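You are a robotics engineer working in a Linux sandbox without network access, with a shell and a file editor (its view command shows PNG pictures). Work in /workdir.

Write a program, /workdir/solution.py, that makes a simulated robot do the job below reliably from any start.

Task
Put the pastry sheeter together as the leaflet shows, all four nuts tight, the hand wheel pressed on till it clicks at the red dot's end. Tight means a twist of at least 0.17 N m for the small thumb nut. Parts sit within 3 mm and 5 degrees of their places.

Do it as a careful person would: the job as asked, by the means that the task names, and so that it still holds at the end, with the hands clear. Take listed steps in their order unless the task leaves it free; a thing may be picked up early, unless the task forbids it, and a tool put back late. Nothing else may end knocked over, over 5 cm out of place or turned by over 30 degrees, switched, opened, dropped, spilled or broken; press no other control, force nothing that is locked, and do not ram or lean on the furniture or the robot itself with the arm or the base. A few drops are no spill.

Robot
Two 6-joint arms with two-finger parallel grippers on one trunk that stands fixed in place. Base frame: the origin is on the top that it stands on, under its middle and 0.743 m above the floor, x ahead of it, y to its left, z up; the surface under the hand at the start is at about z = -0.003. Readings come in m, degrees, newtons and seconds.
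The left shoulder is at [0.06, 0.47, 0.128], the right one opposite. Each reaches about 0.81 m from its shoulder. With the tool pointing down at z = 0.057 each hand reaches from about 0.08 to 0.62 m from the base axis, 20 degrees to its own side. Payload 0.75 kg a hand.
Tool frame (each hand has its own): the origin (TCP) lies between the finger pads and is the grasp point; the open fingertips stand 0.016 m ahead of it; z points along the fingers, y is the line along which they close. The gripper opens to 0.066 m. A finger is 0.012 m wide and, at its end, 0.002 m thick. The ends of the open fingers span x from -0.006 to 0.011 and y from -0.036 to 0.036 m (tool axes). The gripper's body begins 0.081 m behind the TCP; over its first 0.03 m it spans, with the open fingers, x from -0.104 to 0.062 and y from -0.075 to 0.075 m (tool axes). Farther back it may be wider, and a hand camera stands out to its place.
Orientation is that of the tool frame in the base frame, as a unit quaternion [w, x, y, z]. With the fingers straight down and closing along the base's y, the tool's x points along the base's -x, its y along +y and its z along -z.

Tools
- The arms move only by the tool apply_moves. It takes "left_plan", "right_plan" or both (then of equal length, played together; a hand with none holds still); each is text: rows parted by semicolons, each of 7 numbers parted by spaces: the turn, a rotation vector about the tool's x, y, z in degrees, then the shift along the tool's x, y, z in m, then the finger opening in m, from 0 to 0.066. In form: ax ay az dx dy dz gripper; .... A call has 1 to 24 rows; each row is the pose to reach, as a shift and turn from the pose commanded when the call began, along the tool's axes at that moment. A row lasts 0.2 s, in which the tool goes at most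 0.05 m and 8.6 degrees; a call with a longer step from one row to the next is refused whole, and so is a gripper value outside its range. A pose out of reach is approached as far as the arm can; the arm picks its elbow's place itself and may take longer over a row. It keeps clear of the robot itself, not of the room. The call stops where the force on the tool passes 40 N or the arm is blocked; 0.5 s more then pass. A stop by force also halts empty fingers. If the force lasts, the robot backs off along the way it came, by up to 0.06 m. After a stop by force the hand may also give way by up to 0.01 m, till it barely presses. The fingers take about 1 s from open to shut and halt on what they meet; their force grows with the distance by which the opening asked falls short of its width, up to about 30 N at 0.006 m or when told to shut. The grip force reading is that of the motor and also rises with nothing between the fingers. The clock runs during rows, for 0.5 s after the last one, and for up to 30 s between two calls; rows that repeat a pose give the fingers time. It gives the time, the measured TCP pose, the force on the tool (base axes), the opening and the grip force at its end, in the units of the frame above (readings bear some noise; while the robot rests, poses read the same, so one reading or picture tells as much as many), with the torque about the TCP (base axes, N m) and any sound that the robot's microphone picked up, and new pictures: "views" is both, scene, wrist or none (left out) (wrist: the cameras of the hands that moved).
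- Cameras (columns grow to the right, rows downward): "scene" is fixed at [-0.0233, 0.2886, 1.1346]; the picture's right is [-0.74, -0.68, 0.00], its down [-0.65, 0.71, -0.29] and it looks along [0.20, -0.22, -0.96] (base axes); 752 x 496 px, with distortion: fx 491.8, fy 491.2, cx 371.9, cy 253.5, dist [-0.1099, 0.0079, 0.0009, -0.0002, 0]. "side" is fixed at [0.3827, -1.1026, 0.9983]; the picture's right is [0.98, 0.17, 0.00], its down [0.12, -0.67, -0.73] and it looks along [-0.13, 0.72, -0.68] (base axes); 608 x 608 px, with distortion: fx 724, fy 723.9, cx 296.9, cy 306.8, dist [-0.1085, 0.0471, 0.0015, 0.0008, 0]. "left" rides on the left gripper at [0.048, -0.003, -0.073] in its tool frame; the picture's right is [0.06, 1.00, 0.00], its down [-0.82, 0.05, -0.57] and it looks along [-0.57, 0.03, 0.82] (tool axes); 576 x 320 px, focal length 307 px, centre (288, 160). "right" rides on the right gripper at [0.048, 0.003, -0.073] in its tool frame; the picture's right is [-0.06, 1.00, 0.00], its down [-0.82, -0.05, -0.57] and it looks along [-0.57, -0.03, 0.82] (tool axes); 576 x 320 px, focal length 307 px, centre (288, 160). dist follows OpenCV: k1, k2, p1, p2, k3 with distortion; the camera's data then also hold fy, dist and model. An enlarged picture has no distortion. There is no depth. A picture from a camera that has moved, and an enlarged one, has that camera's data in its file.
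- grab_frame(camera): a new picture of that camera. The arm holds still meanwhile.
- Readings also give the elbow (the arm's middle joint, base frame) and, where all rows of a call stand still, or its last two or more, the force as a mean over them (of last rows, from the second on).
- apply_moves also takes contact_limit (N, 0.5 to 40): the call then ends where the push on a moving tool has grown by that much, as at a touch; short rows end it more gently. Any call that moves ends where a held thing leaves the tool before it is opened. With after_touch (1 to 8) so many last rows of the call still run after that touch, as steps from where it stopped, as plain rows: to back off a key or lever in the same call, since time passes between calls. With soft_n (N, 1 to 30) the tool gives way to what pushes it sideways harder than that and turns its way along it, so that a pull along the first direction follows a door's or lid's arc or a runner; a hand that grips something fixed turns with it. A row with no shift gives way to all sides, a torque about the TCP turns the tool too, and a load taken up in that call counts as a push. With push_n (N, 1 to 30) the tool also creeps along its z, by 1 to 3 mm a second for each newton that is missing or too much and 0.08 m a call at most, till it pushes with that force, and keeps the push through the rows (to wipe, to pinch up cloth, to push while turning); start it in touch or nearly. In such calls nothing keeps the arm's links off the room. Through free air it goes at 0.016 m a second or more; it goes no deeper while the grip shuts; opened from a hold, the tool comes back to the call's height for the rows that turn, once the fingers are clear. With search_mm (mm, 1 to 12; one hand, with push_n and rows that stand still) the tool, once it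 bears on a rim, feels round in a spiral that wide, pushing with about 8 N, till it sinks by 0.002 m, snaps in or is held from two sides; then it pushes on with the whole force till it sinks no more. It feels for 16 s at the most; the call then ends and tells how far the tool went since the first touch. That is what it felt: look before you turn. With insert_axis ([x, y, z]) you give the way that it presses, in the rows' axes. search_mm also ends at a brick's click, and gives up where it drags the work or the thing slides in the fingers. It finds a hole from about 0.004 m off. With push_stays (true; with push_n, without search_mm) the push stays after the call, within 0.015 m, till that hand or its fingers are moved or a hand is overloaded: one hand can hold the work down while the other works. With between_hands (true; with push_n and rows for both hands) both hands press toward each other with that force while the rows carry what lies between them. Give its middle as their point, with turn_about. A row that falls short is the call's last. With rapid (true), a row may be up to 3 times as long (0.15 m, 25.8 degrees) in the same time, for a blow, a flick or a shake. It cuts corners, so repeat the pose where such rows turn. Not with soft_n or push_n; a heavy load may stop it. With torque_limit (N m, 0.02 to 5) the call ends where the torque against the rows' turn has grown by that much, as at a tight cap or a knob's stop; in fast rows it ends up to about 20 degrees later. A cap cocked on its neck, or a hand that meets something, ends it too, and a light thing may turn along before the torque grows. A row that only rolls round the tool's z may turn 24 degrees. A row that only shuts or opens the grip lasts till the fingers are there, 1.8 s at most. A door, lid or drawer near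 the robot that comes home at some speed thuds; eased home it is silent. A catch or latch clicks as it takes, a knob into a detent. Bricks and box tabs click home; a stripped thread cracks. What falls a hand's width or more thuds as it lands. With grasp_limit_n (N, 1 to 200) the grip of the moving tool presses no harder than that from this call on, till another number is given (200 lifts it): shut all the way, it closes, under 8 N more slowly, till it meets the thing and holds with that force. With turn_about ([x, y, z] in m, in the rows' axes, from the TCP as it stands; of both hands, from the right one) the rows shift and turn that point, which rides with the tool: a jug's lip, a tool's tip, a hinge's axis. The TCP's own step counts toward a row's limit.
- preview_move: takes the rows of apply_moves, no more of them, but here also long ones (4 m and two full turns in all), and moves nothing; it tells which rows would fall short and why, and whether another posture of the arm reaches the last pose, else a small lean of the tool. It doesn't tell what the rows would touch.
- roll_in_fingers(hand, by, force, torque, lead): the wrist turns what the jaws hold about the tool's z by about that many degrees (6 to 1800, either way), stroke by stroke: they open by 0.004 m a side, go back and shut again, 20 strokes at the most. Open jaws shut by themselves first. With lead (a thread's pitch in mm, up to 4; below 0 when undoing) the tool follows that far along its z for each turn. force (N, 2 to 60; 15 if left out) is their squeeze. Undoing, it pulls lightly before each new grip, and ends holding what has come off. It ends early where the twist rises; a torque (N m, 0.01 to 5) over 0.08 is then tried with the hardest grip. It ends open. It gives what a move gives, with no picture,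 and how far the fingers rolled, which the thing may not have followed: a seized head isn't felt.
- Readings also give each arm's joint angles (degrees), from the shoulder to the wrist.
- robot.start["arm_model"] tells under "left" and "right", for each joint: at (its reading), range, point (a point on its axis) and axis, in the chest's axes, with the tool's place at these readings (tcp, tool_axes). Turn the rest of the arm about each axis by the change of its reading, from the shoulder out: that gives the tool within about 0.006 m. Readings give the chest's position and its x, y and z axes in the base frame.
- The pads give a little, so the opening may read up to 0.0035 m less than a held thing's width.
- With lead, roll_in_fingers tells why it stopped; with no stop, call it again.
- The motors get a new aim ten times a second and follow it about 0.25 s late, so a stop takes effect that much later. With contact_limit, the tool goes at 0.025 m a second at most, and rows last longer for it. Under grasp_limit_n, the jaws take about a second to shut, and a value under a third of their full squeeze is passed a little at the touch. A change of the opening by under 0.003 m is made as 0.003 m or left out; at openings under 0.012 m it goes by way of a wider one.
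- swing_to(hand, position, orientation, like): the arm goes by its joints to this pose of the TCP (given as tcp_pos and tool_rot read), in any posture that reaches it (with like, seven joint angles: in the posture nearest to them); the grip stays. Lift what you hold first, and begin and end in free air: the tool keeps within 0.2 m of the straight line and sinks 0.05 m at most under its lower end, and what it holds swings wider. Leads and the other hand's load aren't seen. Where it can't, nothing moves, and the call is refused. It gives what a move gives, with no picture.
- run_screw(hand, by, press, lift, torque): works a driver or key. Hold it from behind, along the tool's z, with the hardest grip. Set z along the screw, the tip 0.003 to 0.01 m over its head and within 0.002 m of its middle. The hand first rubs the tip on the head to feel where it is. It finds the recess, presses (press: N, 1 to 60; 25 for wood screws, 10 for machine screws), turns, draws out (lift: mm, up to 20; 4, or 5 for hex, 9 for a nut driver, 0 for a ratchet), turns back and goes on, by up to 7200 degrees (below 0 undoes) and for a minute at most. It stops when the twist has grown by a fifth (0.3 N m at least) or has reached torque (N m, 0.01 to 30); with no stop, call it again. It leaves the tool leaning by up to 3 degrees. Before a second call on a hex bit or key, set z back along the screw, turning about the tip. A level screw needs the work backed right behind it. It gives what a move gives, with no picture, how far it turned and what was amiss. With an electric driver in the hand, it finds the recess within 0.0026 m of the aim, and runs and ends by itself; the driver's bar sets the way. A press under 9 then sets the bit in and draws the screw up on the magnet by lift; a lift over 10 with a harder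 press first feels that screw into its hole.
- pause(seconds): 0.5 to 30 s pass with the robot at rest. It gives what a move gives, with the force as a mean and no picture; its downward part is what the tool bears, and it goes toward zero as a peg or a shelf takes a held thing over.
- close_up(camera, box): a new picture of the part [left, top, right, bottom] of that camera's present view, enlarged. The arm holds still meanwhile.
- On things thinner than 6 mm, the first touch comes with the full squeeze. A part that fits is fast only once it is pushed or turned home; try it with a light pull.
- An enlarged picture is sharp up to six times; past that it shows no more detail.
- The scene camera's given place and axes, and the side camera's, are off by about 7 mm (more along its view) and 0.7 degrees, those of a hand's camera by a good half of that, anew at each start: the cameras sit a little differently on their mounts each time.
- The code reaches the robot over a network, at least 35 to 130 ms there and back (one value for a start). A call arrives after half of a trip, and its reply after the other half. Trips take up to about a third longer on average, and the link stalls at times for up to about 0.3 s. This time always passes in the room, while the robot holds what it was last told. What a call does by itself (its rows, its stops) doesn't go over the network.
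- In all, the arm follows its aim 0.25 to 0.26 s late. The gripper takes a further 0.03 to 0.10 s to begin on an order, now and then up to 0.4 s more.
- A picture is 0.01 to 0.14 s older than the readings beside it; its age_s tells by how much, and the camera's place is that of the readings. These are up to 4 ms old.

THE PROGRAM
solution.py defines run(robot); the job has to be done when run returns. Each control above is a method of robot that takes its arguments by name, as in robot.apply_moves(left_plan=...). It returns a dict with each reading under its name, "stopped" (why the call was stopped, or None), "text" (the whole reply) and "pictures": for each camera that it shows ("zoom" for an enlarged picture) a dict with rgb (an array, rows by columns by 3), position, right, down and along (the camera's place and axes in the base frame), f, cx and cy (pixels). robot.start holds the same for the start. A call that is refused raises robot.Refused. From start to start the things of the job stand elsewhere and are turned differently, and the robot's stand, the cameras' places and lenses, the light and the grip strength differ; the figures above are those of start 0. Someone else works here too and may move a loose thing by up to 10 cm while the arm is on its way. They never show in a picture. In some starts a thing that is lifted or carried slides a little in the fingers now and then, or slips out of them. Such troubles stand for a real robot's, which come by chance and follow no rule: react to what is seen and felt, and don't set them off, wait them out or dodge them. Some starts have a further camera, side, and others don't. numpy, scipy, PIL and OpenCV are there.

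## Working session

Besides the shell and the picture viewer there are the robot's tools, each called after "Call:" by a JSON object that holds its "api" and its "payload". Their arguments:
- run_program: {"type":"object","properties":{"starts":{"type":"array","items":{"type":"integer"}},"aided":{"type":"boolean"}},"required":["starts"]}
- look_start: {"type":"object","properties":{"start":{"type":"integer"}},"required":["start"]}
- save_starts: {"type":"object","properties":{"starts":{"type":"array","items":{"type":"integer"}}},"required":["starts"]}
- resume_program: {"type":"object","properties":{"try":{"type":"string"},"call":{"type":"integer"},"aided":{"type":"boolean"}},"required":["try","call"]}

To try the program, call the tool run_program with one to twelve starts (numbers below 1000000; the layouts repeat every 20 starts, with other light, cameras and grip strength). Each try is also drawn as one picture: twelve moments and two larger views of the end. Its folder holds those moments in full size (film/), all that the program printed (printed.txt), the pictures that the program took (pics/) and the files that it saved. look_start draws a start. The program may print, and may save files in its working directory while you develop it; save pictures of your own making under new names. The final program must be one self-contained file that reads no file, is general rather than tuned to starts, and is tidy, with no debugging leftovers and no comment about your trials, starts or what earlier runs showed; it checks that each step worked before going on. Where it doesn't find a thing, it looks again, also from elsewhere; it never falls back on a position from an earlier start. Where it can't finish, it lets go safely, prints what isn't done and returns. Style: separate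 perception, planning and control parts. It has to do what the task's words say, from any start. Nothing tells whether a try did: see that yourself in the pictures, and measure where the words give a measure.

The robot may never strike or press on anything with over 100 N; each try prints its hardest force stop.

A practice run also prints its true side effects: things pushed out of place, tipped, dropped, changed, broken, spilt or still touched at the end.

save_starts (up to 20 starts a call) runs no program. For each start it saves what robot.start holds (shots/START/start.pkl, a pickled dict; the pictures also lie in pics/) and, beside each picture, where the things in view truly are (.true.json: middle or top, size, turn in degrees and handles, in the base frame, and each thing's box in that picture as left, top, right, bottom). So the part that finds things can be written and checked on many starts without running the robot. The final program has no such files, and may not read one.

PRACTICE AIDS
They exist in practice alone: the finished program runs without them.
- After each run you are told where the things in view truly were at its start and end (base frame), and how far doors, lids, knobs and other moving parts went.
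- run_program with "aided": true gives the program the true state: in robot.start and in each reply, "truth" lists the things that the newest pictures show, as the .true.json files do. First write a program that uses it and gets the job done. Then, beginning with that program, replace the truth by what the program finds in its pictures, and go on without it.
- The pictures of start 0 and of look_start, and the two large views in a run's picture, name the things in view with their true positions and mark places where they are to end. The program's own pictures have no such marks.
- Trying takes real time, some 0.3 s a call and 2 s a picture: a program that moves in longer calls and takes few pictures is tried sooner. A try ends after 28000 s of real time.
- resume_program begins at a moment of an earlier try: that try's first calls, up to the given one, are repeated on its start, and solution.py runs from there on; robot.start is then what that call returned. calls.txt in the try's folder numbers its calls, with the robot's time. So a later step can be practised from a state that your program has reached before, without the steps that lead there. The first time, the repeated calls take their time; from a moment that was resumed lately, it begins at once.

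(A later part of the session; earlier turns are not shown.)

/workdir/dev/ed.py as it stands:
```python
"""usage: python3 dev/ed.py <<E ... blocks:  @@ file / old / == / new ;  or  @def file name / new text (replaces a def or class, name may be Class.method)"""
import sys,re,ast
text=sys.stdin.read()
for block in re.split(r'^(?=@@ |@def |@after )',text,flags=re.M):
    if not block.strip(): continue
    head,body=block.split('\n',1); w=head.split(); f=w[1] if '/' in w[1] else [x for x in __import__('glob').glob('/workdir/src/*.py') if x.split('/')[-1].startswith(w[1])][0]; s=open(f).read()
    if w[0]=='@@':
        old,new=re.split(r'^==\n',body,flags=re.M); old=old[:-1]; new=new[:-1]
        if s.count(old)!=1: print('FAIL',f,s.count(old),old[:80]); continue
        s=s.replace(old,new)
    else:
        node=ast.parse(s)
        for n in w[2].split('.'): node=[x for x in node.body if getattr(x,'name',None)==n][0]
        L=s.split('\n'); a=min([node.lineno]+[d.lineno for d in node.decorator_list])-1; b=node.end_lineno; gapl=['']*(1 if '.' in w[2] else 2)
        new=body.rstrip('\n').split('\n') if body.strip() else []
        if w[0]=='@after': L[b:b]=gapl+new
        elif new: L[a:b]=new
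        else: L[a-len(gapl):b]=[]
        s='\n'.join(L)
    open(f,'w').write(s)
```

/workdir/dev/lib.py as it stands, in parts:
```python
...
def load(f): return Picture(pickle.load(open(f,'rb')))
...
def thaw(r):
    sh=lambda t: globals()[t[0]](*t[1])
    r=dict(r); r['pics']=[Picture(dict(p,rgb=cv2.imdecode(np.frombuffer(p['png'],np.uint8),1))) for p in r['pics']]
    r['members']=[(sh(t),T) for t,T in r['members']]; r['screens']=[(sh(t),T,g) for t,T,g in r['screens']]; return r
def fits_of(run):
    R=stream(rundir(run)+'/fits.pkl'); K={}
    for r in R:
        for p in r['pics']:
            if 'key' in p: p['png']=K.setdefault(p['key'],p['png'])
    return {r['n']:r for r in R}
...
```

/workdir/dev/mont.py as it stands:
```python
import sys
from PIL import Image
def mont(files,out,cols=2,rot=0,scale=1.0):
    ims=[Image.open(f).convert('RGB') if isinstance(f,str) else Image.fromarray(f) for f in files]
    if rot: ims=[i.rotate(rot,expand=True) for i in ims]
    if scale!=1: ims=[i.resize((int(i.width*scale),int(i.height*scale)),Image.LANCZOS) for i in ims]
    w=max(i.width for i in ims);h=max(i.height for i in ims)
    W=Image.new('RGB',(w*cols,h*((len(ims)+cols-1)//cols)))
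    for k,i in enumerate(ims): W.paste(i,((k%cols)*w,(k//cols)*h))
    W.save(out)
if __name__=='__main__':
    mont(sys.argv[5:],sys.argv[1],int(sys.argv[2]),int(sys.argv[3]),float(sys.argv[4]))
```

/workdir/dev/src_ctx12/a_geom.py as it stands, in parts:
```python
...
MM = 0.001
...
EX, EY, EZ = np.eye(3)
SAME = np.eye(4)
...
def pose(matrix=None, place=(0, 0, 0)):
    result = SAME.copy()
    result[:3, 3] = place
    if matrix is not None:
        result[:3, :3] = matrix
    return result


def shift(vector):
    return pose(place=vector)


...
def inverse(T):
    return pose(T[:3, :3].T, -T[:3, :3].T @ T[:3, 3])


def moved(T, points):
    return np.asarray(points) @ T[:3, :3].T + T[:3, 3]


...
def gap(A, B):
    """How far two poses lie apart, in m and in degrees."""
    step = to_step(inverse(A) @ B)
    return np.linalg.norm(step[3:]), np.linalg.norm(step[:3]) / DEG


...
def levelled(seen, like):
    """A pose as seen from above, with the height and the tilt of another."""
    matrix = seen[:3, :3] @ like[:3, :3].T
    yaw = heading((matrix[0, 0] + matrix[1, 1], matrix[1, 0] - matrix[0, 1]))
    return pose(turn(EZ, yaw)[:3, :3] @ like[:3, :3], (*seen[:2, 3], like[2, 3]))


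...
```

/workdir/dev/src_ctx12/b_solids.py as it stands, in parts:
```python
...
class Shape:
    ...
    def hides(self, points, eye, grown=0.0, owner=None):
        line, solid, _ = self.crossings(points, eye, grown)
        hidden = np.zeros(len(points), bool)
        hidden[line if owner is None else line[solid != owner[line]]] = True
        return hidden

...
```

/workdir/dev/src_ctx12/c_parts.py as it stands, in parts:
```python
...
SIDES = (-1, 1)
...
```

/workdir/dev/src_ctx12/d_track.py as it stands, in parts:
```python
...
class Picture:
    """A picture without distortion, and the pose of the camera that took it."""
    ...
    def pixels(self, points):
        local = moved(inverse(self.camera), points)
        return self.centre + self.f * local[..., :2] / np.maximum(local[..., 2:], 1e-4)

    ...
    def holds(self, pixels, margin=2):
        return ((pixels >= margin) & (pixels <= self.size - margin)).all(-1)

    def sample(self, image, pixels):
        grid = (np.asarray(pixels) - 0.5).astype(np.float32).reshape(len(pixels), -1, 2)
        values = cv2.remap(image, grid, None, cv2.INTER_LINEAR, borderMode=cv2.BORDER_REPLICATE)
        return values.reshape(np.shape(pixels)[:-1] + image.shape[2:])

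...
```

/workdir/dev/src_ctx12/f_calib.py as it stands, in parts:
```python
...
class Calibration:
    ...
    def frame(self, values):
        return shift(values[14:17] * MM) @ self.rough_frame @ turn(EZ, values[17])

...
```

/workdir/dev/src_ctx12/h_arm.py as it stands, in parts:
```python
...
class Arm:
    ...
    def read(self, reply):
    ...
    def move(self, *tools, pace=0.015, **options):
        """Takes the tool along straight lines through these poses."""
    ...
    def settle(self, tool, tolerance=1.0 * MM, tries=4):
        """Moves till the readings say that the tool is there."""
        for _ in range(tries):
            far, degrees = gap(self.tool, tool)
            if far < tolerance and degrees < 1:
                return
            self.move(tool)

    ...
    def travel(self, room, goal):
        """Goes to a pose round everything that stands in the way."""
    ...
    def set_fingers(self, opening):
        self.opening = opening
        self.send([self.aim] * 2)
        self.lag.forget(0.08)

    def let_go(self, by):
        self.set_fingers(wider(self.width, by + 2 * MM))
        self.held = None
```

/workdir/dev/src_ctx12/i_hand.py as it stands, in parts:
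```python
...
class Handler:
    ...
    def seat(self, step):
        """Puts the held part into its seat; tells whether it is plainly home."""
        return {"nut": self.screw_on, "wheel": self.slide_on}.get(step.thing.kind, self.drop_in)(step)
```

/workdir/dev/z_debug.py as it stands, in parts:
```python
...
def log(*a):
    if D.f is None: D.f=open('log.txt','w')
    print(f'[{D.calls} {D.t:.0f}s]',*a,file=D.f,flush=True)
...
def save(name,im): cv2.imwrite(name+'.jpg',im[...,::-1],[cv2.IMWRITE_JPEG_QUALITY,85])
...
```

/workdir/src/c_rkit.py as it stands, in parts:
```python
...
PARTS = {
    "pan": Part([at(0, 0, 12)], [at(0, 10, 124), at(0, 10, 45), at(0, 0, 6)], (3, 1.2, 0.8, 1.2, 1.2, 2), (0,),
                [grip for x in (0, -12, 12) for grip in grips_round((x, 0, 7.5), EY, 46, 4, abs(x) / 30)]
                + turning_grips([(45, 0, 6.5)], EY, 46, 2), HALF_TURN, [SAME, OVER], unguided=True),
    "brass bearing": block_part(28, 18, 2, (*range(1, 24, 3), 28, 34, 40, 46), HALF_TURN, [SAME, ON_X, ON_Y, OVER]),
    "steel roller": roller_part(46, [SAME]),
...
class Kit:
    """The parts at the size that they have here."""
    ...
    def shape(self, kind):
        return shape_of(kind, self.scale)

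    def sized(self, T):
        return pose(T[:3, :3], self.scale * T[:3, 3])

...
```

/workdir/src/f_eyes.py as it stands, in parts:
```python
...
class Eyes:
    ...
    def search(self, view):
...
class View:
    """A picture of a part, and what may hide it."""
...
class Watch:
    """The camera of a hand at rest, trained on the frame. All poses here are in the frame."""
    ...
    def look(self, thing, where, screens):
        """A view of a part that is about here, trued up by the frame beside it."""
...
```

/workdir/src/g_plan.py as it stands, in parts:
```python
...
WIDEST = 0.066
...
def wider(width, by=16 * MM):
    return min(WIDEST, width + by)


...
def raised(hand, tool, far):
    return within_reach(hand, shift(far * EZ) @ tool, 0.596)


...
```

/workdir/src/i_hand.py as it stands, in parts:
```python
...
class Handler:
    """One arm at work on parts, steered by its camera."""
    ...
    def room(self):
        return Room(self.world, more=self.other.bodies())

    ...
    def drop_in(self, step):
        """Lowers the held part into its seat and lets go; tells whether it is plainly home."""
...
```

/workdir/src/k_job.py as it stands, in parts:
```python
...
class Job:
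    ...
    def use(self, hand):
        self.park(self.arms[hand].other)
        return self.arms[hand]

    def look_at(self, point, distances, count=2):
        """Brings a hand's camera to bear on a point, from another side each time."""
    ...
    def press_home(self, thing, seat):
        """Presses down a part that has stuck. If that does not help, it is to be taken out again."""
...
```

View /workdir/dev/m.png

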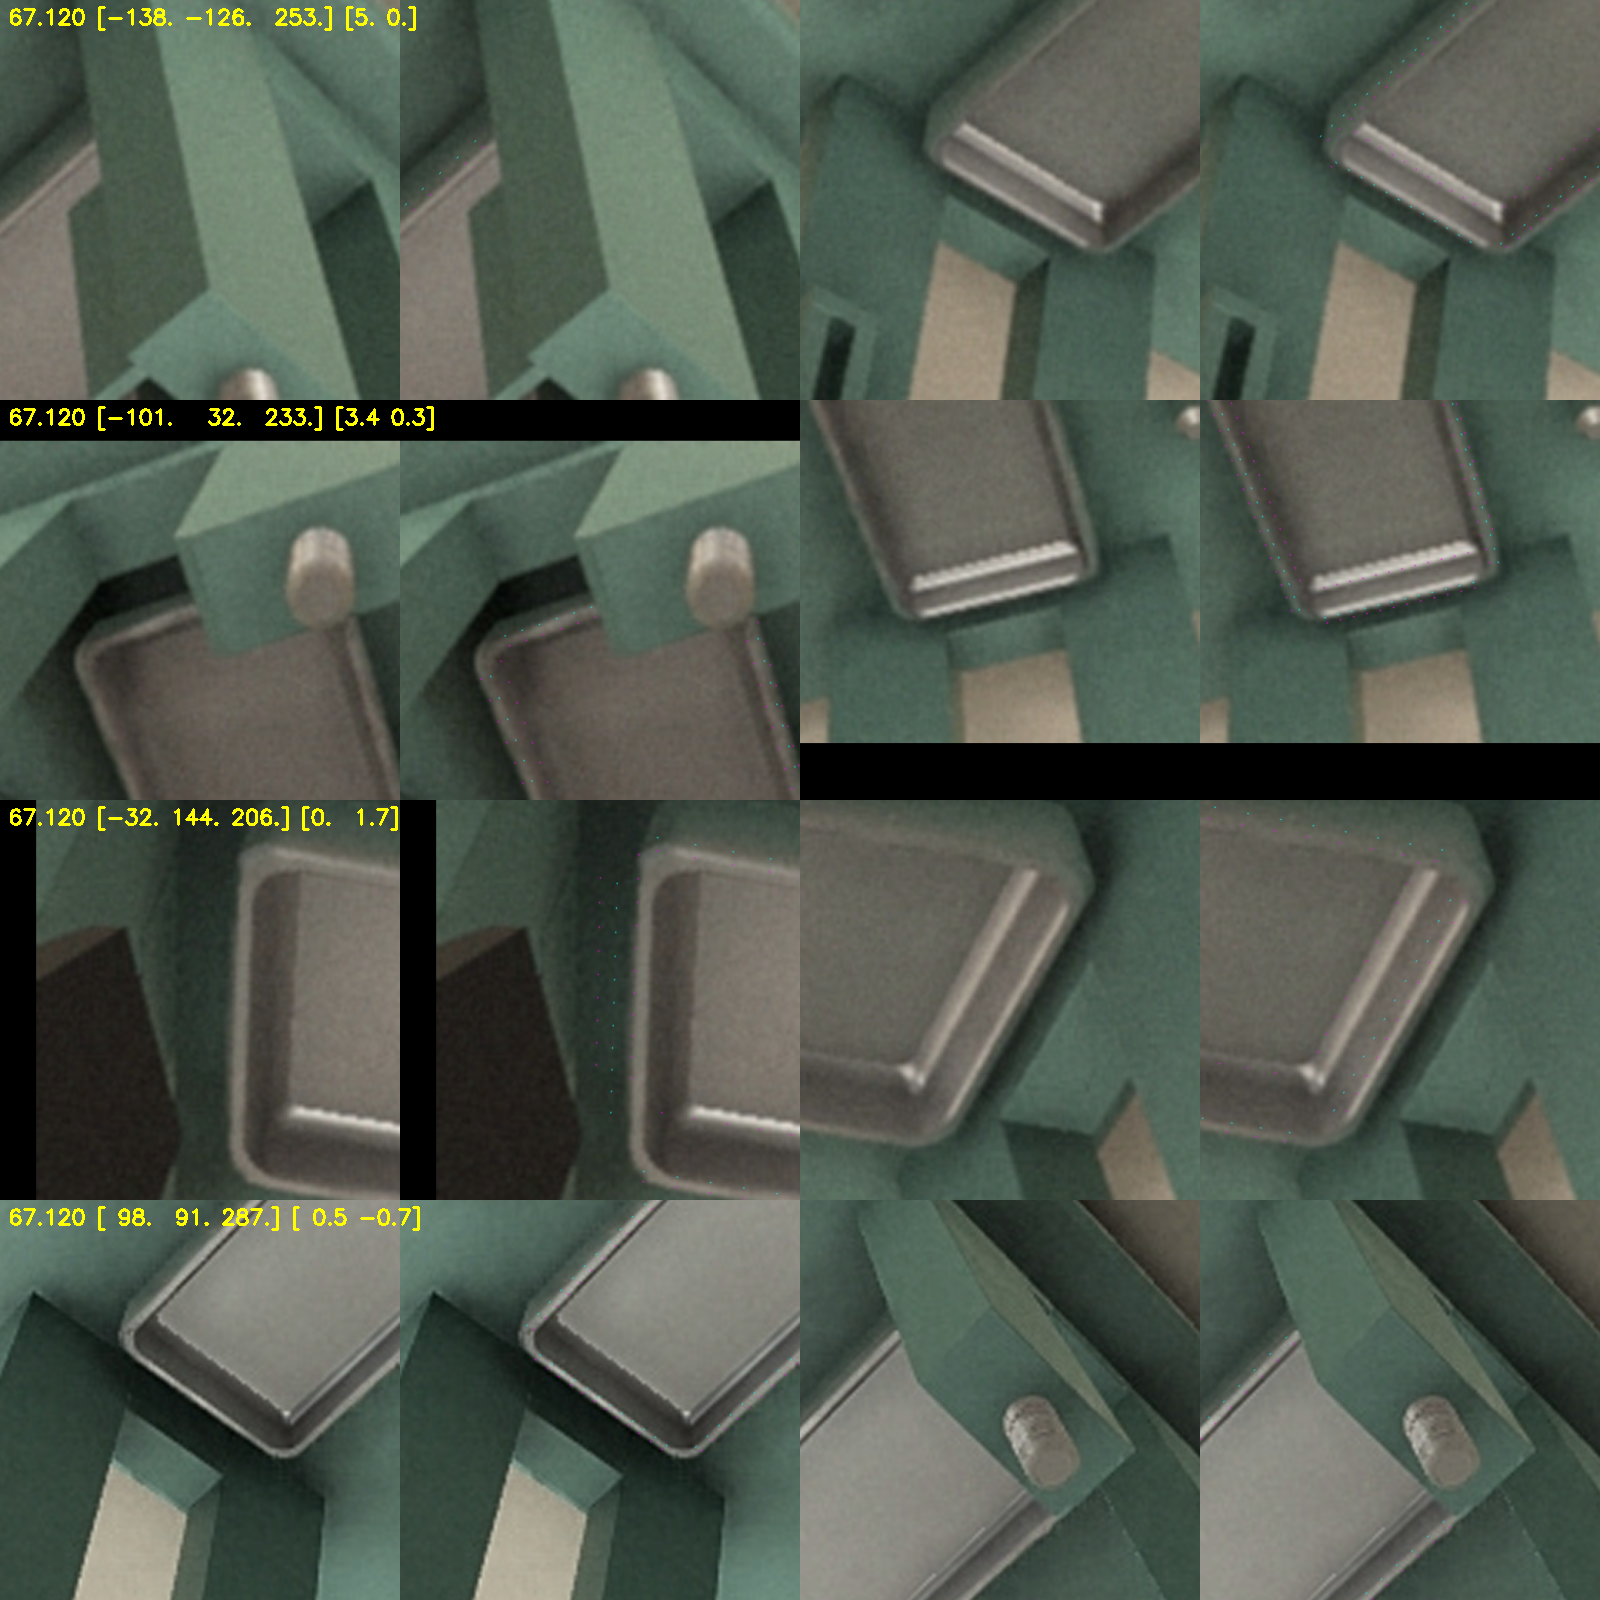

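```bash
cd /workdir && cat dev/lib.py | cut -c1-240 | head -30; grep -n "^def line\|^def box\|^def circle" -A7 src/b_solids.py; grep -n "class Shape" -A42 src/b_solids.py; cat > dev/t73.py <<'E'
exec(open('/workdir/dev/lib.py').read())
import re
out={}
for st in (125,122,120,82,65,103,111,121):
    tag=f'67.{st}'; F=fits_of(tag); ns=[n for n in sorted(F) if F[n]['members'][0][0][1][0]=='pan'][-7:]
    out[st]=[]
    for n in [ns[0],ns[1]]+ns[3:]:
        r=thaw(F[n]); p=r['pics'][0]; out[st].append((p.rgb,p.f,p.centre,p.camera,F[n]['members'][0][0][1][1],F[n]['screens']))
pickle.dump(out,open('dev/panviews.pkl','wb'))
E
python3 dev/t73.py; ls -la dev/panviews.pkl
```

```text
import glob, pickle, json, sys, time, os
for _f in sorted(glob.glob('/workdir/src/[a-y]_*.py')):
    exec(compile(open(_f).read(), _f, 'exec'))
from PIL import Image
sys.path.insert(0,'/workdir/dev')
from mont import mont
np.set_printoptions(precision=2, suppress=True, linewidth=170)
def overlay(pic, groups, screens=(), up=2, img=None):
    im = cv2.resize(pic.rgb, None, fx=up, fy=up, interpolation=cv2.INTER_CUBIC) if img is None else img
    for members, where in groups:
        p,t,rim = visible_edges(pic, members, where, screens)
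        px,n = drawn(pic, where, p, t)
        for a,b,r in zip(px,n,rim):
            d=b[::-1]*(1,-1)*0.8
            cv2.line(im, tuple(((a*up-0.5-d)*16).astype(int)), tuple(((a*up-0.5+d)*16).astype(int)), (255,0,255) if r else (0,255,255), 1, cv2.LINE_AA, 4)
    return im
def show(T): 
    s=to_step(T); return np.r_[s[:3]/DEG, s[3:]/MM]
def load(f): return Picture(pickle.load(open(f,'rb')))
def readlog(run):
    out=[]
    with open(f'/workdir/runs/{run}/log.pkl','rb') as f:
        while True:
            try: out.append(pickle.load(f))
            except EOFError: break
    return out
def rtcp(r,h):
    q=r[h+'_tool_rot']; return pose(Rotation.from_quat([q[1],q[2],q[3],q[0]]).as_matrix(),r[h+'_tcp_pos'])
def truth(s): return json.load(open(f'/workdir/shots/{s%20}/pics/000_scene.true.json'))['things']
def true_frame(th):
45:def box(xs, ys, zs, colour, bevel=0.3, pitch=2.0):
46-    return polyhedron(list(itertools.product(xs, ys, zs)), colour, bevel, pitch)
47-
48-
49-def prism(xs, outline, colour, bevel=0.3, pitch=2.0):
50-    return polyhedron([(x, y, z) for x in xs for y, z in outline], colour, bevel, pitch)
51-
52-
--
79:def circle(centre, normal, radius):
80-    """Edge samples of a hole's rim or a printed dot on a flat face."""
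81-    u = unit(np.cross(normal, EY))
82-    v = np.cross(normal, u)
83-    angles = np.arange(16) * np.pi / 8
84-    return [np.r_[centre + radius * n, np.cross(normal, n), normal, normal, 0, 0]
85-            for n in np.outer(np.cos(angles), u) + np.outer(np.sin(angles), v)]
86-
--
88:def line(start, end, normal):
89-    """Edge samples of a printed line."""
90-    return [np.r_[start + s * (end - start), unit(end - start), normal, normal, 0, 0]
91-            for s in stations(np.linalg.norm(end - start), 8)]
92-
93-
94-class Shape:
95-    """Solids and face marks given in mm, brought to m at the scale of this kit."""
94:class Shape:
95-    """Solids and face marks given in mm, brought to m at the scale of this kit."""
96-
97-    def __init__(self, solids, marks=(), scale=1.0):
98-        size = scale * MM
99-        self.colours = [solid.colour for solid in solids]
100-        self.corners = [solid.corners * size for solid in solids]
101-        self.planes = np.array([np.resize(solid.planes, (MOST_PLANES, 4)) for solid in solids])
102-        self.planes[..., 3] *= size
103-        groups = [solid.edges for solid in solids] + [np.array(mark) for mark in marks]
104-        self.owner = np.repeat(np.arange(len(groups)), [len(group) for group in groups])
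105-        self.edges = np.vstack(groups)
106-        self.edges[:, [0, 1, 2, 12]] *= size
107-        every = np.vstack(self.corners)
108-        self.low, self.high = every.min(0), every.max(0)
109-        self.middle = (self.low + self.high) / 2
110-        self.radius = np.linalg.norm(every - self.middle, axis=1).max()
111-        self.centres = np.array([corners.mean(0) for corners in self.corners])
112-        self.radii = np.array([np.linalg.norm(c - c.mean(0), axis=1).max() for c in self.corners])
113-        plain = ~self._seams()
114-        self.edges, self.owner = self.edges[plain], self.owner[plain]
115-        points = np.vstack([every, self.edges[self.edges[:, 13] == 0, :3]])
116-        self.points = points[np.unique(points // (3 * MM), axis=0, return_index=True)[1]]
117-
118-    def _seams(self):
119-        """Which edge samples lie where one solid's face runs on flush into another's."""
120-        n1, n2 = self.edges[:, 6:9], self.edges[:, 9:12]
121-        cosine = (n1 * n2).sum(1, keepdims=True)
122-        sharp = self.edges[:, :3] + self.edges[:, 12:13] * (n1 + n2) / (1 + cosine)
123-        seams = np.zeros(len(sharp), bool)
124-        for face, other in ((n1, n2), (n2, n1)):
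125-            beyond = sharp + 0.5 * MM * unit(other - cosine * face)
126-            seams |= ((self.distance(beyond - 0.05 * MM * face) < 0)
127-                      & (self.distance(beyond + 0.05 * MM * face) > 0))
128-        return seams & (cosine[:, 0] < 0.999) & (self.edges[:, 12] > 0)
129-
130-    def crossings(self, points, eye, grown=0.0):
131-        """Which sight lines from points to the eye pass through which solids, and
132-        at what share of the way they leave them."""
133-        way = eye - points
134-        lengths = np.linalg.norm(way, axis=1, keepdims=True)
135-        offsets = eye - self.centres
136-        along = (way / lengths) @ offsets.T
-rw-r--r-- 1 agent agent 26579481 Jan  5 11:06 dev/panviews.pkl
```

```bash
cd /workdir && cat > dev/t74.py <<'E'
exec(open('/workdir/dev/lib.py').read())
V=pickle.load(open('dev/panviews.pkl','rb'))
def pic_of(v):
    rgb,f,c,cam,scale,scr=v
    p=Picture(dict(rgb=rgb,f=f,cx=c[0],cy=c[1],right=cam[:3,0],down=cam[:3,1],along=cam[:3,2],position=cam[:3,3]))
    return p,Kit(scale),[(globals()[t[0]](*t[1]),T,g) for t,T,g in scr]
if __name__=='__main__':
  for st,vs in V.items():
    print(st)
    for v in vs:
        p,kit,scr=pic_of(v); sh=kit.shape('pan'); seat=kit.sized(PARTS['pan'].seats[0]); eye=p.camera[:3,3]
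        r,g,b=np.moveaxis(p.rgb.astype(np.float32),-1,0); G=cv2.GaussianBlur((g-r)/(g+r+20),(0,0),0.8)
        ds=np.arange(-6,6.01,0.1)*MM; s=''
        for ax in (0,1):
            for side in SIDES:
                P=np.tile(sh.high*(side,side,1),(40,1)); P[:,1-ax]=np.linspace(-1,1,40)*(sh.high[1-ax]-6*MM); P[:,2]-=0.7*MM; P=moved(seat,P)
                ok=p.holds(p.pixels(P),5)
                for o,T,gr in scr:
                    for d in (-4,4): ok&=~o.hides(moved(inverse(T),P+np.eye(3)[ax]*d*MM),moved(inverse(T),eye),gr)
                if ok.sum()<4: s+='      --       |'; continue
                Q=P[ok][:,None]+ds[:,None]*np.eye(3)[ax]; e=np.eye(3)[ax]*side*0.7*MM
                step=(p.sample(G,p.pixels(Q+e))-p.sample(G,p.pixels(Q-e))).mean(0)
                s+=f"{ds[step.argmax()]/MM:5.1f} {step.max():.2f} {ok.sum():2d}{'n' if side*eye[ax]>sh.high[ax] else ' '} |"
        print('  ',s,(eye/MM).round().astype(int))
E
python3 dev/t74.py
```

```text
125
         --       |      --       | -0.6 0.02 14n |  0.9 0.05  8  | [ 218 -178  204]
         --       |      --       | -5.2 0.02 24n |  0.7 0.05 21  | [ 218 -178  204]
    -1.6 0.09 30n | -1.7 0.08 40  |  0.2 0.07 36  | -0.0 0.06 36  | [-108    0  233]
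    -1.8 0.10 40  | -2.0 0.10 39  | -0.0 0.09 40  |  0.8 0.05 38n | [-55  92 233]
    -1.7 0.07 40  | -2.4 0.11  9  | -1.1 0.04 40n |  0.4 0.09 40  | [  26 -147  207]
    -2.6 0.07 40  |  3.0 0.06 13n | -0.5 0.07 35n |  0.2 0.06 40  | [100 -37 234]
122
    -1.0 0.06 13  |      --       | -1.9 0.06  9  |  3.7 0.03 24n | [182 219 207]
    -1.0 0.07 25  |      --       | -1.9 0.06 20  |  3.9 0.02 39n | [182 219 207]
    -0.0 0.10 24n | -0.2 0.08 40  | -1.1 0.07 34  | -1.8 0.07 39  | [-103  -21  234]
    -0.4 0.13 35  | -0.9 0.13 40  | -1.8 0.05 40n | -1.6 0.09 38  | [-37 -99 233]
    -0.8 0.09 40  | -1.6 0.08  4  | -1.8 0.05 40n | -1.6 0.08 40  | [ 68 -82 234]
    -0.5 0.09 40  | -1.5 0.08 34  | -1.3 0.09 38  | -0.8 0.05 40n | [ 37 100 233]
120
         --       |      --       | -0.2 0.03 15n |  1.2 0.05 11  | [-212 -186  206]
         --       |  3.4 0.05  9  | -0.4 0.02 37n |  1.3 0.05 22  | [-212 -186  206]
         --       |  3.3 0.06 40  |  0.9 0.04 39n |  0.6 0.06 30  | [-138 -126  253]
     3.1 0.06 16n |  3.4 0.06 40  |  0.4 0.06 40  |  0.8 0.06 37n | [-101   32  233]
     3.1 0.11  7  |  2.6 0.07 40  |  0.3 0.08 40  |  1.7 0.04 40n | [-32 144 206]
     2.4 0.10 40  |      --       |  0.5 0.07 40  |  0.8 0.04 40n | [ 98  91 287]
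82
         --       |      --       | -0.7 0.07 15  |  1.8 0.03 12n | [319 190 255]
    -1.6 0.07  4  |      --       | -0.4 0.07 16  |  1.6 0.03 20n | [320 190 255]
         --       | -0.2 0.07 40  | -0.5 0.06 33n | -0.4 0.06 36  | [-130  -22  288]
         --       | -0.7 0.09 40  | -0.8 0.06 40  | -0.7 0.04 40n | [-85 102 287]
    -1.6 0.07 40  | -2.0 0.06 29  | -0.6 0.08 39  |  0.2 0.04 40n | [ 36 100 234]
    -1.3 0.09 40  |      --       | -1.1 0.06 39n | -0.4 0.10 40  | [  -3 -109  232]
65
         --       |      --       | -5.5 0.02 12n | -0.3 0.05  9  | [ 215 -178  207]
         --       |      --       | -4.9 0.02 24n | -0.3 0.05 19  | [ 215 -178  207]
    -2.2 0.07 40  |      --       | -4.5 0.03 38n | -0.7 0.06 29  | [ 140 -118  252]
    -2.2 0.06 40  |  3.0 0.07 14n | -0.8 0.07 40  | -0.6 0.06 38n | [100  35 234]
    -1.5 0.12 40  | -1.9 0.10 40  | -1.6 0.04 40n | -0.9 0.08 40  | [ -23 -132  289]
         --       | -1.0 0.07 40  | -1.2 0.05 34n | -1.1 0.06 39  | [-125  -43  286]
103
         --       |  0.5 0.05 34  | -1.2 0.05 17  |  6.0 0.02 29n | [-111  266  218]
         --       |  0.4 0.05 40  | -1.5 0.05 25  |  6.0 0.02 40n | [-111  266  218]
    -0.4 0.05 40  | -0.0 0.09 27n | -0.9 0.06 36  | -0.6 0.06 36  | [130 -16 288]
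     0.3 0.08 40  | -0.0 0.04 25  | -1.5 0.05 40n | -0.3 0.06 40  | [  51 -121  291]
     0.1 0.06 40  |      --       | -0.6 0.07 38  | -0.3 0.03 40n | [113 148 254]
     1.2 0.11 15  |  0.6 0.05 40  | -0.7 0.07 37  |  1.0 0.04 40n | [-59 135 209]
111
     1.0 0.05 40  |  0.8 0.07 40  | -6.0 0.03 30n | -0.0 0.02 19  | [ -10 -277  210]
     1.0 0.05 40  |  0.8 0.07 40  | -6.0 0.03 40n |  0.2 0.02 26  | [ -10 -277  210]
     0.9 0.07 40  |  0.5 0.08 40  | -1.9 0.04 40n | -0.2 0.06 40  | [  -4 -185  254]
     0.5 0.07 40  |      --       | -0.4 0.06 35  | -0.5 0.07 34  | [134  20 285]
     0.7 0.10 40  | -0.0 0.07 40  | -0.4 0.07 40  | -0.2 0.04 40n | [ 49 121 288]
         --       |  0.8 0.06 40  | -0.3 0.07 40  | -0.5 0.04 40n | [-81 102 288]
121
     0.1 0.06 40  | -0.7 0.05 40  | -6.0 0.02 30n |  0.6 0.04 19  | [  27 -277  214]
     0.1 0.06 40  | -0.7 0.06 40  | -6.0 0.02 40n |  1.0 0.04 27  | [  27 -277  214]
    -0.0 0.07 29n |  1.5 0.05 40  |  0.2 0.04 35  |  0.4 0.04 35  | [-132   10  289]
         --       |  0.4 0.04 40  | -0.4 0.04 40n |  0.5 0.05 40  | [ -74 -110  287]
    -0.3 0.06 40  | -0.9 0.07 33  | -1.2 0.04 40n |  0.5 0.05 40  | [ 48 -95 235]
    -0.8 0.05 40  |  3.9 0.04 40  |  0.7 0.04 40  |  0.5 0.03 40  | [ 57  15 249]
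```

```bash
cd /workdir && cat > dev/t75.py <<'E'
exec(open('/workdir/dev/lib.py').read())
import re
out={}
for f in sorted(glob.glob('runs/05[678]_*/log.txt')+glob.glob('runs/064_*/log.txt')):
    L=open(f).read().split('\n'); i=next(i for i,l in enumerate(L) if 'SEATED pan' in l)
    j=i
    while 'fit#' in L[j-1]: j-=1
    n=int(re.search(r'fit#(\d+)',L[j])[1]); k=int([re.search(r'fit#(\d+) frame',l) for l in L[:j] if ' frame s=' in l][-1][1])
    m=re.search(r'pan \[(.*?)\].*T\[(.*)\]',L[i]); b=np.array(m[1].split(),float); t=np.array(m[2].split(),float)
    tag=f[5:8].lstrip('0')+'.'+f.split('start')[1].split('/')[0]; F=fits_of(tag)
    r=thaw(F[n]); seat=r['prior']; true=seat[:2,:2]@b[3:5]+t[:2]; p=r['pics'][0]; sc=F[n]['members'][0][0][1][1]
    o=thaw(F[k]); q=o['pics'][0]; back=inverse(o['where'])
    out[tag]=(true,[(q.rgb,q.f,q.centre,back@q.camera,sc,[(a,back@T,g) for a,T,g in F[k]['screens'] if a[1][0]!='pan']+[(('shape_of',('frame',sc)),SAME,0.)]),(p.rgb,p.f,p.centre,p.camera,sc,F[n]['screens'])])
pickle.dump(out,open('dev/panviews2.pkl','wb'))
E
python3 dev/t75.py; sed -e "s/panviews.pkl/panviews2.pkl/" -e "s/for st,vs in V.items():/for st,(true,vs) in V.items():/" -e "s/^    print(st)/    print(f'\\\\n{st:6s} {true[0]:4.1f} {true[1]:4.1f}',end='')/" -e "s/if ok.sum()<4: s+='      --       |'/if ok.sum()<4 or side*eye[ax]>sh.high[ax]: s+='   - '/" -e "s/s+=f\"{ds.*/s+=f'{ds[step.argmax()]\/MM:5.1f}'/" -e "s/print('  ',s,.*/print(' |',s,end='')/" dev/t74.py > dev/t76.py; python3 dev/t76.py
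```

```text
56.57  -1.1  1.5 |    -   2.2  1.0  0.2 |   0.1 -0.7   -   2.4
56.61  -1.0 -1.0 |    -   5.0 -0.8 -0.9 |   0.3 -0.5   -  -0.4
56.62  -1.0  0.5 |    -   3.0 -0.0  1.1 |  -1.7   -   0.5   - 
56.63  -1.4  1.3 |  -1.5   -  -0.4  0.1 |    -   0.2 -0.5   - 
56.64   1.3 -0.3 |  -1.2   -  -0.5 -0.2 |    -   1.0 -0.9   - 
56.65  -0.2  1.8 |    -   4.2  0.6  1.4 |  -0.4   -   1.1   - 
56.66   1.8  0.3 |    -   2.5  1.1  1.3 |   0.9  0.5   -   1.8
56.67   0.9 -0.9 |  -1.7   -  -0.4  0.6 |   1.0   -    -   0.1
56.70   1.5  0.1 |    -   4.8 -0.1  0.5 |   1.1  0.3   -   0.9
56.75   0.2 -1.3 |  -3.9   -  -1.4 -1.6 |    -   0.3 -1.5   - 
57.72  -1.3  0.9 |  -1.4   -   0.3  0.3 |   0.3 -0.6   -   0.8
57.76  -0.1 -0.1 |  -1.7   -   0.1 -0.1 |   0.3 -0.4   -   0.9
57.77   0.0  0.2 |    -   2.7  0.5  1.1 |   0.4 -0.3   -   1.6
57.78   0.5 -0.1 |    -   1.0 -0.3  0.3 |    -  -0.4 -0.6   - 
57.79   0.3 -0.1 |  -1.8   -  -0.6 -0.7 |    -   0.6 -1.4   - 
57.80   0.9  0.4 |    -   2.9  0.3  0.9 |    -    -    -   0.9
57.88   1.5  0.1 |    -   3.1 -0.2  0.4 |   0.4   -  -0.3   - 
57.89   1.7 -0.4 |    -   3.7  0.3  0.6 |   1.2  0.6   -   0.7
57.91  -1.7 -1.3 |    -   1.2 -1.5 -1.3 |  -0.9 -0.0   -  -1.8
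57.92  -1.4 -0.2 |   1.6   -  -0.1  0.3 |   0.1 -0.5   -   0.2
58.37   0.0 -1.2 |    -   1.8 -0.0 -0.4 |   1.0 -0.0   -   0.5
58.41  -0.6  1.4 |    -   5.1  0.5  1.1 |   0.8  0.1   -   1.9
58.44   0.8 -0.8 |  -3.7   -  -1.1 -0.9 |    -   0.6 -1.7   - 
58.45  -0.7  0.4 |    -   5.4  0.3  0.1 |    -    -    -   1.1
58.49   1.2 -2.0 |    -   2.2 -1.0 -0.5 |   0.6 -0.0   -  -0.5
58.50  -0.6  1.1 |    -   5.4  0.2  0.8 |  -0.0 -0.5   -   1.4
58.68   1.9  0.3 |    -   4.5  0.3  0.8 |   1.1  0.7   -   0.7
58.69  -0.7 -0.5 |    -   1.0  0.1  0.5 |  -0.5 -1.2   -   0.6
58.83   0.6  0.3 |  -1.6   -  -0.8 -0.4 |    -   0.4 -1.0   - 
58.91   0.1 -1.1 |    -   1.5 -0.8 -0.6 |  -0.3  0.2   -  -1.6
64.103 -0.8 -0.1 |  -2.4   -  -0.9 -0.7 |    -  -0.4 -1.6   - 
64.108 -0.2 -0.7 |    -   5.6 -0.8  0.2 |   0.2 -0.6   -  -0.2
64.109  1.6 -0.3 |    -   3.7 -0.0  0.5 |   1.0  0.4   -   0.8
64.111 -0.3  0.2 |    -   0.1  0.5  0.3 |  -0.5  0.1   -   1.3
64.81  -0.1  1.6 |    -   3.0  0.9  0.6 |   0.3 -0.1   -   1.7
64.82   2.0  1.7 |    -   5.9  1.2  1.6 |   1.5   -   1.2   - 
64.86   2.0 -1.1 |    -   3.0 -0.9 -0.6 |   1.3  0.6   -  -0.1
64.93   1.4 -1.6 |    -   3.2 -1.0 -0.7 |   1.1  0.1   -  -0.3
64.94   0.4 -0.3 |    -   2.2 -0.6 -0.3 |   0.5 -0.1   -   0.4
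64.99   0.1  1.3 |  -0.4   -   0.7  0.8 |    -   0.5  1.4   - 
```

```bash
cd /workdir && python3 dev/ed.py <<'E'
@def i_hand Handler.centre
@@ i_hand
        if PARTS[thing.kind].unguided:
            self.centre(thing, seat)
        arm.move(raised(self.hand, arm.tool, gap(top, end)[0] + 0.02), pace=0.01)
==
        arm.move(raised(self.hand, arm.tool, gap(top, end)[0] + 0.02), pace=0.01)
@@ i_hand
        self.failures = 0       # with the present hold
==
        self.parting = None     # the tool's pose when it last let go of a seated part
        self.failures = 0       # with the present hold
@@ i_hand
        self.arm.held.where = where
        self.world.seated.append(self.arm.held)
==
        self.arm.held.where, self.parting = where, self.arm.tool
        self.world.seated.append(self.arm.held)
@after i_hand Handler.drop_in
    def nudge(self, grip, by):
        """Takes hold again of the part last seated, and shifts it by this much in the frame."""
        arm = self.arm
        arm.set_fingers(wider(grip.width, 10 * MM))
        arm.travel(self.room(), raised(self.hand, self.parting, 0.025))
        arm.move(self.parting, pace=0.005)
        arm.settle(self.parting)
        arm.set_fingers(0.0)
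        back = shift(moved(inverse(arm.tool), self.parting[:3, 3]) * EY)    # shutting has drawn it aside
        arm.settle(shift(self.frame[:3, :3] @ by + 1.5 * MM * EZ) @ arm.tool @ back, 0.6 * MM, 6)
        self.parting = levelled(arm.tool, self.parting)
        arm.let_go(5 * MM)
        arm.move(raised(self.hand, arm.tool, 0.025), pace=0.01)
        arm.set_fingers(WIDEST)
@after f_eyes View.refine
    def rim_offsets(self, place, across):
        """For each rim of a tray that the picture shows well, how far it lies off its place along an axis.

        Highlights make false edges on steel, so this goes by where grey turns to the
        frame's green. A wall that faces the camera mirrors that green and is left out."""
        picture, size, along = self.picture, self.shape.high, EX + EY - across
        red, green, _ = cv2.split(picture.rgb.astype(np.float32))
        greenness = cv2.GaussianBlur((green - red) / (green + red + 20), (0, 0), 0.8)
        eye, offsets = picture.camera[:3, 3], np.linspace(-6, 6, 121) * MM
        for outward in (across, -across):
            middle = moved(place, size * (outward + EZ) - 0.7 * MM * EZ)
            rim = middle + np.outer(np.linspace(-1, 1, 40), (size - 6 * MM) * along)
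            for (shape, T, grown), aside in itertools.product(self.screens, (-4 * MM, 4 * MM)):
                rim = rim[~shape.hides(moved(inverse(T), rim + aside * across), moved(inverse(T), eye), grown)]
            trials = rim[picture.holds(picture.pixels(rim), 5), None] + np.outer(offsets, across)
            if len(trials) > 10 and (eye - middle) @ outward < 0:
                inner, outer = (picture.sample(greenness, picture.pixels(trials + s * 0.7 * MM * outward)) for s in SIDES)
                yield offsets[np.argmax((outer - inner).sum(0))]
@after k_job Job.press_home
    def centre(self, step):
        """Measures a part on a bare flat from several sides, and nudges it till it lies well within its place."""
        thing, place = step.thing, step.where
        for play in (1.5, 1.5, 1.8, 2.0, np.inf):
            views = [Watch(self.eyes, arm).look(thing, place, [])
                     for arm in self.look_at(moved(self.world.frame.where, thing.middle), (0.24, 0.3), 4)]
            offset = sum(np.median([far for view in views for far in view.rim_offsets(place, axis)] or [0]) * axis
                         for axis in (EX, EY))
            thing.where = pose(thing.where[:3, :3], place[:3, 3] + offset)
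            if np.linalg.norm(offset) < play * MM:
                return
            self.use(step.hand)
            self.handlers[step.hand].nudge(step.grip, -offset)

    def insert(self, step):
        if not self.handlers[step.hand].drop_in(step):
            self.press_home(step.thing, step.where @ step.twin)
        if PARTS[step.thing.kind].unguided:
            self.centre(step)
@@ k_job
        elif not handler.drop_in(step):
            self.press_home(step.thing, step.where @ step.twin)

    def get_clear
==
        else:
            self.insert(step)

    def get_clear
E
sed -n 130,175p src/b_solids.py | grep -n "def hides" -A8
cat > dev/t77.py <<'E'
exec(open('/workdir/dev/t74.py').read().split('if __name__')[0])
for st,vs in V.items():
    views=[]
    for v in vs[2:]:
        p,kit,scr=pic_of(v); views.append(View(p,kit.shape('pan'),scr))
    place=kit.sized(PARTS['pan'].seats[0])
    print(st,[(np.array([f for v in views for f in v.rim_offsets(place,a)])/MM).round(1) for a in (EX,EY)], sum(np.median([far for view in views for far in view.rim_offsets(place, axis)] or [0]) * axis for axis in (EX, EY))/MM)
p,kit,scr=pic_of(V[125][0]); print(list(View(p,kit.shape('pan'),scr+scr).rim_offsets(place,EX)))
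E
python3 dev/t77.py; grep -v "fit#" runs/067_start82/log.txt | sed -n 1,44p | cut -c1-150
```

```text
19:    def hides(self, points, eye, grown=0.0, owner=None):
20-        line, solid, _ = self.crossings(points, eye, grown)
21-        hidden = np.zeros(len(points), bool)
22-        hidden[line if owner is None else line[solid != owner[line]]] = True
23-        return hidden
24-
25-    def outline(self, eye):
26-        """The edge points that an eye sees, their tangents, and which are silhouettes."""
27-        e = self.edges
125 [array([-1.7, -2. , -1.8, -1.7, -2.6]), array([0. , 0.2, 0. , 0.4, 0.2])] [-1.8  0.2  0. ]
122 [array([-0.2, -0.9, -0.4, -0.8, -1.5, -0.5]), array([-1.8, -1.1, -1.6, -1.6, -1.3])] [-0.65 -1.6   0.  ]
120 [array([3.3, 3.4, 2.6, 2.4]), array([0.6, 0.4, 0.3, 0.5])] [2.95 0.45 0.  ]
82 [array([-0.2, -0.7, -2. , -1.6, -1.3]), array([-0.4, -0.8, -0.6, -0.4])] [-1.3 -0.5  0. ]
65 [array([-2.2, -2.2, -1.9, -1.5, -1. ]), array([-0.7, -0.8, -0.9, -1.1])] [-1.9  -0.85  0.  ]
103 [array([-0.4,  0. ,  0.3,  0.1,  0.6,  1.2]), array([-0.6, -0.9, -0.3, -0.6, -0.7])] [ 0.2 -0.6  0. ]
111 [array([0.5, 0.9, 0.5, 0. , 0.7, 0.8]), array([-0.2, -0.5, -0.4, -0.4, -0.3])] [ 0.6 -0.4  0. ]
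121 [array([ 1.5,  0.4, -0.9, -0.3,  3.9, -0.8]), array([0.4, 0.2, 0.5, 0.5, 0.5, 0.7])] [0.05 0.5  0.  ]
[]
[85 139s]  IDENT white roller [225. 263.] face 0 [225. 263.] T[ 0.2 -3.   0.   0.4]
[88 145s]  IDENT board [447. 422.] face 0 [449. 424.] T[-1.4 -4.2 -0.2  1.1]
[94 158s]  IDENT board [399. 253.] face 0 [401. 253.] T[-2.7 -3.2 -0.2  0.6]
[101 171s]  IDENT pan [445. -16.] NO
[107 178s]  IDENT pan [ 437. -278.] face 0 [ 450. -242.] T[-395.9 -499.1   -0.   -36.9]
[113 186s]  IDENT guard [446.   3.] NO
[123 201s]  IDENT guard [504. -73.] NO
[134 223s]  IDENT guard [ 232. -362.] NO
[137 227s]  IDENT wheel [ 188. -363.] face 8 [ 188. -363.] 
[142 241s]  IDENT blue block [108. -90.] face 0 [105. -91.] T[ 0.6  2.4 -0.1  0. ]
[145 245s]  IDENT blue block [   5. -172.] face 0 [   1. -173.] T[ 0.6  3.8 -0.1  0.8]
[150 259s]  IDENT nut [ 329. -355.] face 0 [ 328. -359.] T[-172.5 -104.6   -0.4   44.1]
[153 262s]  IDENT nut [ 285. -184.] face 0 [ 285. -186.] T[ -0.  -61.7  -0.4  41.9]
[156 265s]  IDENT nut [ 221. -186.] face 0 [ 221. -188.] T[-1.4  2.1 -0.4 39.6]
[159 269s]  IDENT nut [ 381. -425.] face 0 [ 382. -430.] T[-244.2 -158.5   -0.4   44. ]
[162 274s]  IDENT brass bearing [351. -72.] face 0 [351. -75.] T[-2.7  1.3 -0.4  0.8]
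[167 288s]  IDENT brass bearing [ 25. -90.] face 0 [ 22. -91.] T[-0.2  3.  -0.4 -0. ]
[172 304s]  IDENT black bearing [ 334. -126.] face 0 [ 334. -128.] T[-2.2  1.9 -0.3  0.4]
[175 309s]  IDENT black bearing [ 364. -301.] face 0 [ 364. -305.] T[-3.1  2.7 -0.3  0.5]
[178 315s]  IDENT bar [ 224. -251.] face 0 [ 223. -253.] T[-0.9  2.7  0.4  0.2]
[181 318s]  IDENT bar [ 177. -122.] face 0 [ 175. -124.] T[-1.7  2.   0.4  0.4]
[181 318s] PLAN pick up: pan right lean 0 drop 0 span 0 at [ 0.45 -0.24 -0.  ] 0.4s
[185 327s] SETBACK the pan is not where it was
[198 346s]  IDENT pan [ 493. -259.] NO
[204 354s]  IDENT pan [ 545. -132.] NO
[210 361s]  IDENT pan [ 526. -306.] NO
[216 368s]  IDENT guard [ 473. -254.] NO
[222 373s]  IDENT guard [ 472. -312.] NO
[239 390s]  IDENT pan [ 496. -131.] NO
[245 400s]  IDENT pan [ 187. -468.] NO
[251 407s]  IDENT pan [ 560. -567.] NO
[260 418s]  IDENT guard [ 437. -171.] NO
[266 424s]  IDENT guard [ 449. -199.] NO
[273 435s]  IDENT guard [515. -10.] NO
[282 449s]  IDENT pan [ 457. -171.] NO
[288 454s]  IDENT pan [ 453. -235.] NO
[297 464s]  IDENT guard [ 446. -177.] NO
[303 470s]  IDENT guard [ 483. -117.] NO
[306 478s]    > apply_moves stopped in row 8 (right hand): the force on the tool passed its limit at 40 N (the readings are from after the stop); the 
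[306 478s] SETBACK the hand has met something
[313 484s]  IDENT pan [ 558. -234.] NO
[329 504s]  IDENT pan [-48. 153.] face 0 [-48. 152.] T[ 0.4 -2.2 -0.   0.7]
[332 508s]  IDENT guard [120.  51.] face 1 [120.  51.] T[-0.6 -1.   1.2  1. ]
[332 508s] PLAN pick up: pan left lean 0 drop 0 span 0 at [-0.05  0.15 -0.  ] 0.3s
```

```bash
cd /workdir && grep -n "leaflet" src/*.py | grep -v c_parts; grep -n "def find_frame" -A48 src/f_eyes.py | head -80; grep "leaflet" runs/067_start82/log.txt runs/064_start82/log.txt runs/067_start122/log.txt | cut -c1-170; python3 - <<'E'
import glob,os
from PIL import Image,ImageDraw
d='runs/067_start82'
ps=sorted(glob.glob(d+'/pics/*.png'),key=lambda p:int(os.path.basename(p).split('_')[0]))
sc=[p for p in ps if 'scene' in p]; print([os.path.basename(p) for p in sc]); print(sorted(os.listdir(d+'/film')))
M=Image.new('RGB',(1500,560)); z=Image.open(sc[1]).convert('RGB'); z.thumbnail((860,560)); M.paste(z,(0,0))
M.paste(Image.open(sorted(glob.glob(d+'/film/*'))[9]).convert('RGB'),(860,0)); M.save('dev/m.png')
E
```

```text
src/c_rkit.py:102:# In the order of the leaflet.
src/c_rkit.py:203:        self.kit = self.frame = self.leaflet = None
src/c_rkit.py:248:                  for thing in self.loose + self.stands + [self.leaflet] if thing not in (but, None)]
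src/e_find.py:84:LARGE = 0.12    # the frame and the leaflet have a greater radius than this, the parts a smaller one
src/f_eyes.py:136:        """Finds the leaflet and the frame, and from that the kit's size, roughly."""
src/f_eyes.py:140:            score, size, where = search.find_with_size("leaflet", spun([turn(EZ, -15)], 1.5, 30))
src/f_eyes.py:142:                world.leaflet = Thing("leaflet", shape_of("leaflet", size), where, 10)
src/f_eyes.py:143:                search.rule_out(world.leaflet.shape, where)
src/g_plan.py:266:        self.brushing = np.array([max(map(self.leaflet_cost, self.way @ T)) for T in self.ways_round])
src/g_plan.py:268:    def leaflet_cost(self, where):
src/g_plan.py:269:        leaflet, berth = self.world.leaflet, 10 * MM
src/g_plan.py:270:        free = self.thing.shape.gap_to(leaflet.shape, inverse(where) @ leaflet.where, berth) if leaflet else berth
src/k_job.py:53:        search, leaflet = self.overview(), self.world.leaflet
src/k_job.py:54:        if leaflet:
src/k_job.py:55:            leaflet.where, leaflet.doubt = search.grounded(self.eyes.corrections["scene"] @ leaflet.where, SAME), 6.0
src/k_job.py:56:            self.world.outward[0] = leaflet.where[:3, 0]
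src/k_job.py:57:            self.world.extent[0] = leaflet.where[:3, 0] @ leaflet.where[:3, 3] + 0.195
src/k_job.py:118:        if world.leaflet:
src/k_job.py:119:            search.rule_out(world.leaflet.shape, world.leaflet.where)
135:    def find_frame(self):
136-        """Finds the leaflet and the frame, and from that the kit's size, roughly."""
137-        world = self.world
138-        for name in 2 * list(self.corrections):
139-            search = self.overview(name)
140-            score, size, where = search.find_with_size("leaflet", spun([turn(EZ, -15)], 1.5, 30))
141-            if score > 0.15:
142-                world.leaflet = Thing("leaflet", shape_of("leaflet", size), where, 10)
143-                search.rule_out(world.leaflet.shape, where)
144-            score, size, where = search.find_with_size("frame", spun([SAME], 5, 180))
145-            if score > 0.2:
146-                world.kit = Kit(size)
147-                world.frame = Thing("frame", world.kit.shape("frame"), where)
148-                return search.view
149-        raise Setback("the frame is nowhere to be seen")
150-
151-    def true_up(self, name, search):
152-        """Corrects a fixed camera's pose by the frame, whose place the hands have measured."""
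153-        where = self.world.frame.where
154-        doubt = carried(inverse(where) @ search.view.camera, spread(0.6, 6))
155-        fit = locate([search.view], self.world.assembly(), where, doubt)
156-        if fit.score > 0.2:
157-            self.corrections[name] = where @ inverse(fit.where)
158-
159-    def is_gone(self, search, thing):
160-        """Whether a thing's place is in plain view without the thing."""
161-        fit = fit_edges([search.view], [(thing.shape, SAME)], thing.where, lying_doubt(thing, 3), reaches=(6, 4, 2))
162-        covered = silhouette(search.view, thing.shape, thing.where) > 0
163-        return (covered.any() and search.taken[covered].mean() < 0.2
164-                and fit.closure * colour_agreement(search.view, search.shades, thing.shape, fit.where) < 0.1)
165-
166-    def on_stand(self, search, kind):
167-        """Finds a stand together with the parts that it bears; the stand comes last."""
168-        kit = self.world.kit
169-        places = {name: kit.sized(T) for name, T in STANDS[kind].items() if self.world.missing(name)} | {kind: SAME}
170-        first = next(iter(places.values()))
171-        members = [(kit.shape(name), inverse(first) @ T) for name, T in places.items()]
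172-        for fit in search.find(members, spun([first], turning_step(members[0][0])))[:2]:
173-            if fit.score > 0.2:
174-                where = search.grounded(fit.where @ inverse(first), SAME)
175-                yield [Thing(name, kit.shape(name), where @ T) for name, T in places.items()]
176-
177-    def on_table(self, search, kind, faces, count):
178-        """Things that may be of this kind and lie on one of these faces, the likeliest first."""
179-        kit, found = self.world.kit, []
180-        shape = kit.shape(kind)
181-        for face in faces:
182-            lie = kit.lie(kind, face)
183-            span = 360 / sum(angle_between((lie @ twin)[2, :3], lie[2, :3]) < 1 for twin in kit.twins(kind))
['000_scene.png', '010_scene.png', '069_scene.png', '087_scene.png', '254_scene.png']
['00_0s.png', '01_40s.png', '02_69s.png', '03_91s.png', '04_119s.png', '05_152s.png', '06_192s.png', '07_252s.png', '08_321s.png', '09_378s.png', '10_474s.png', '11_588s.png']
```

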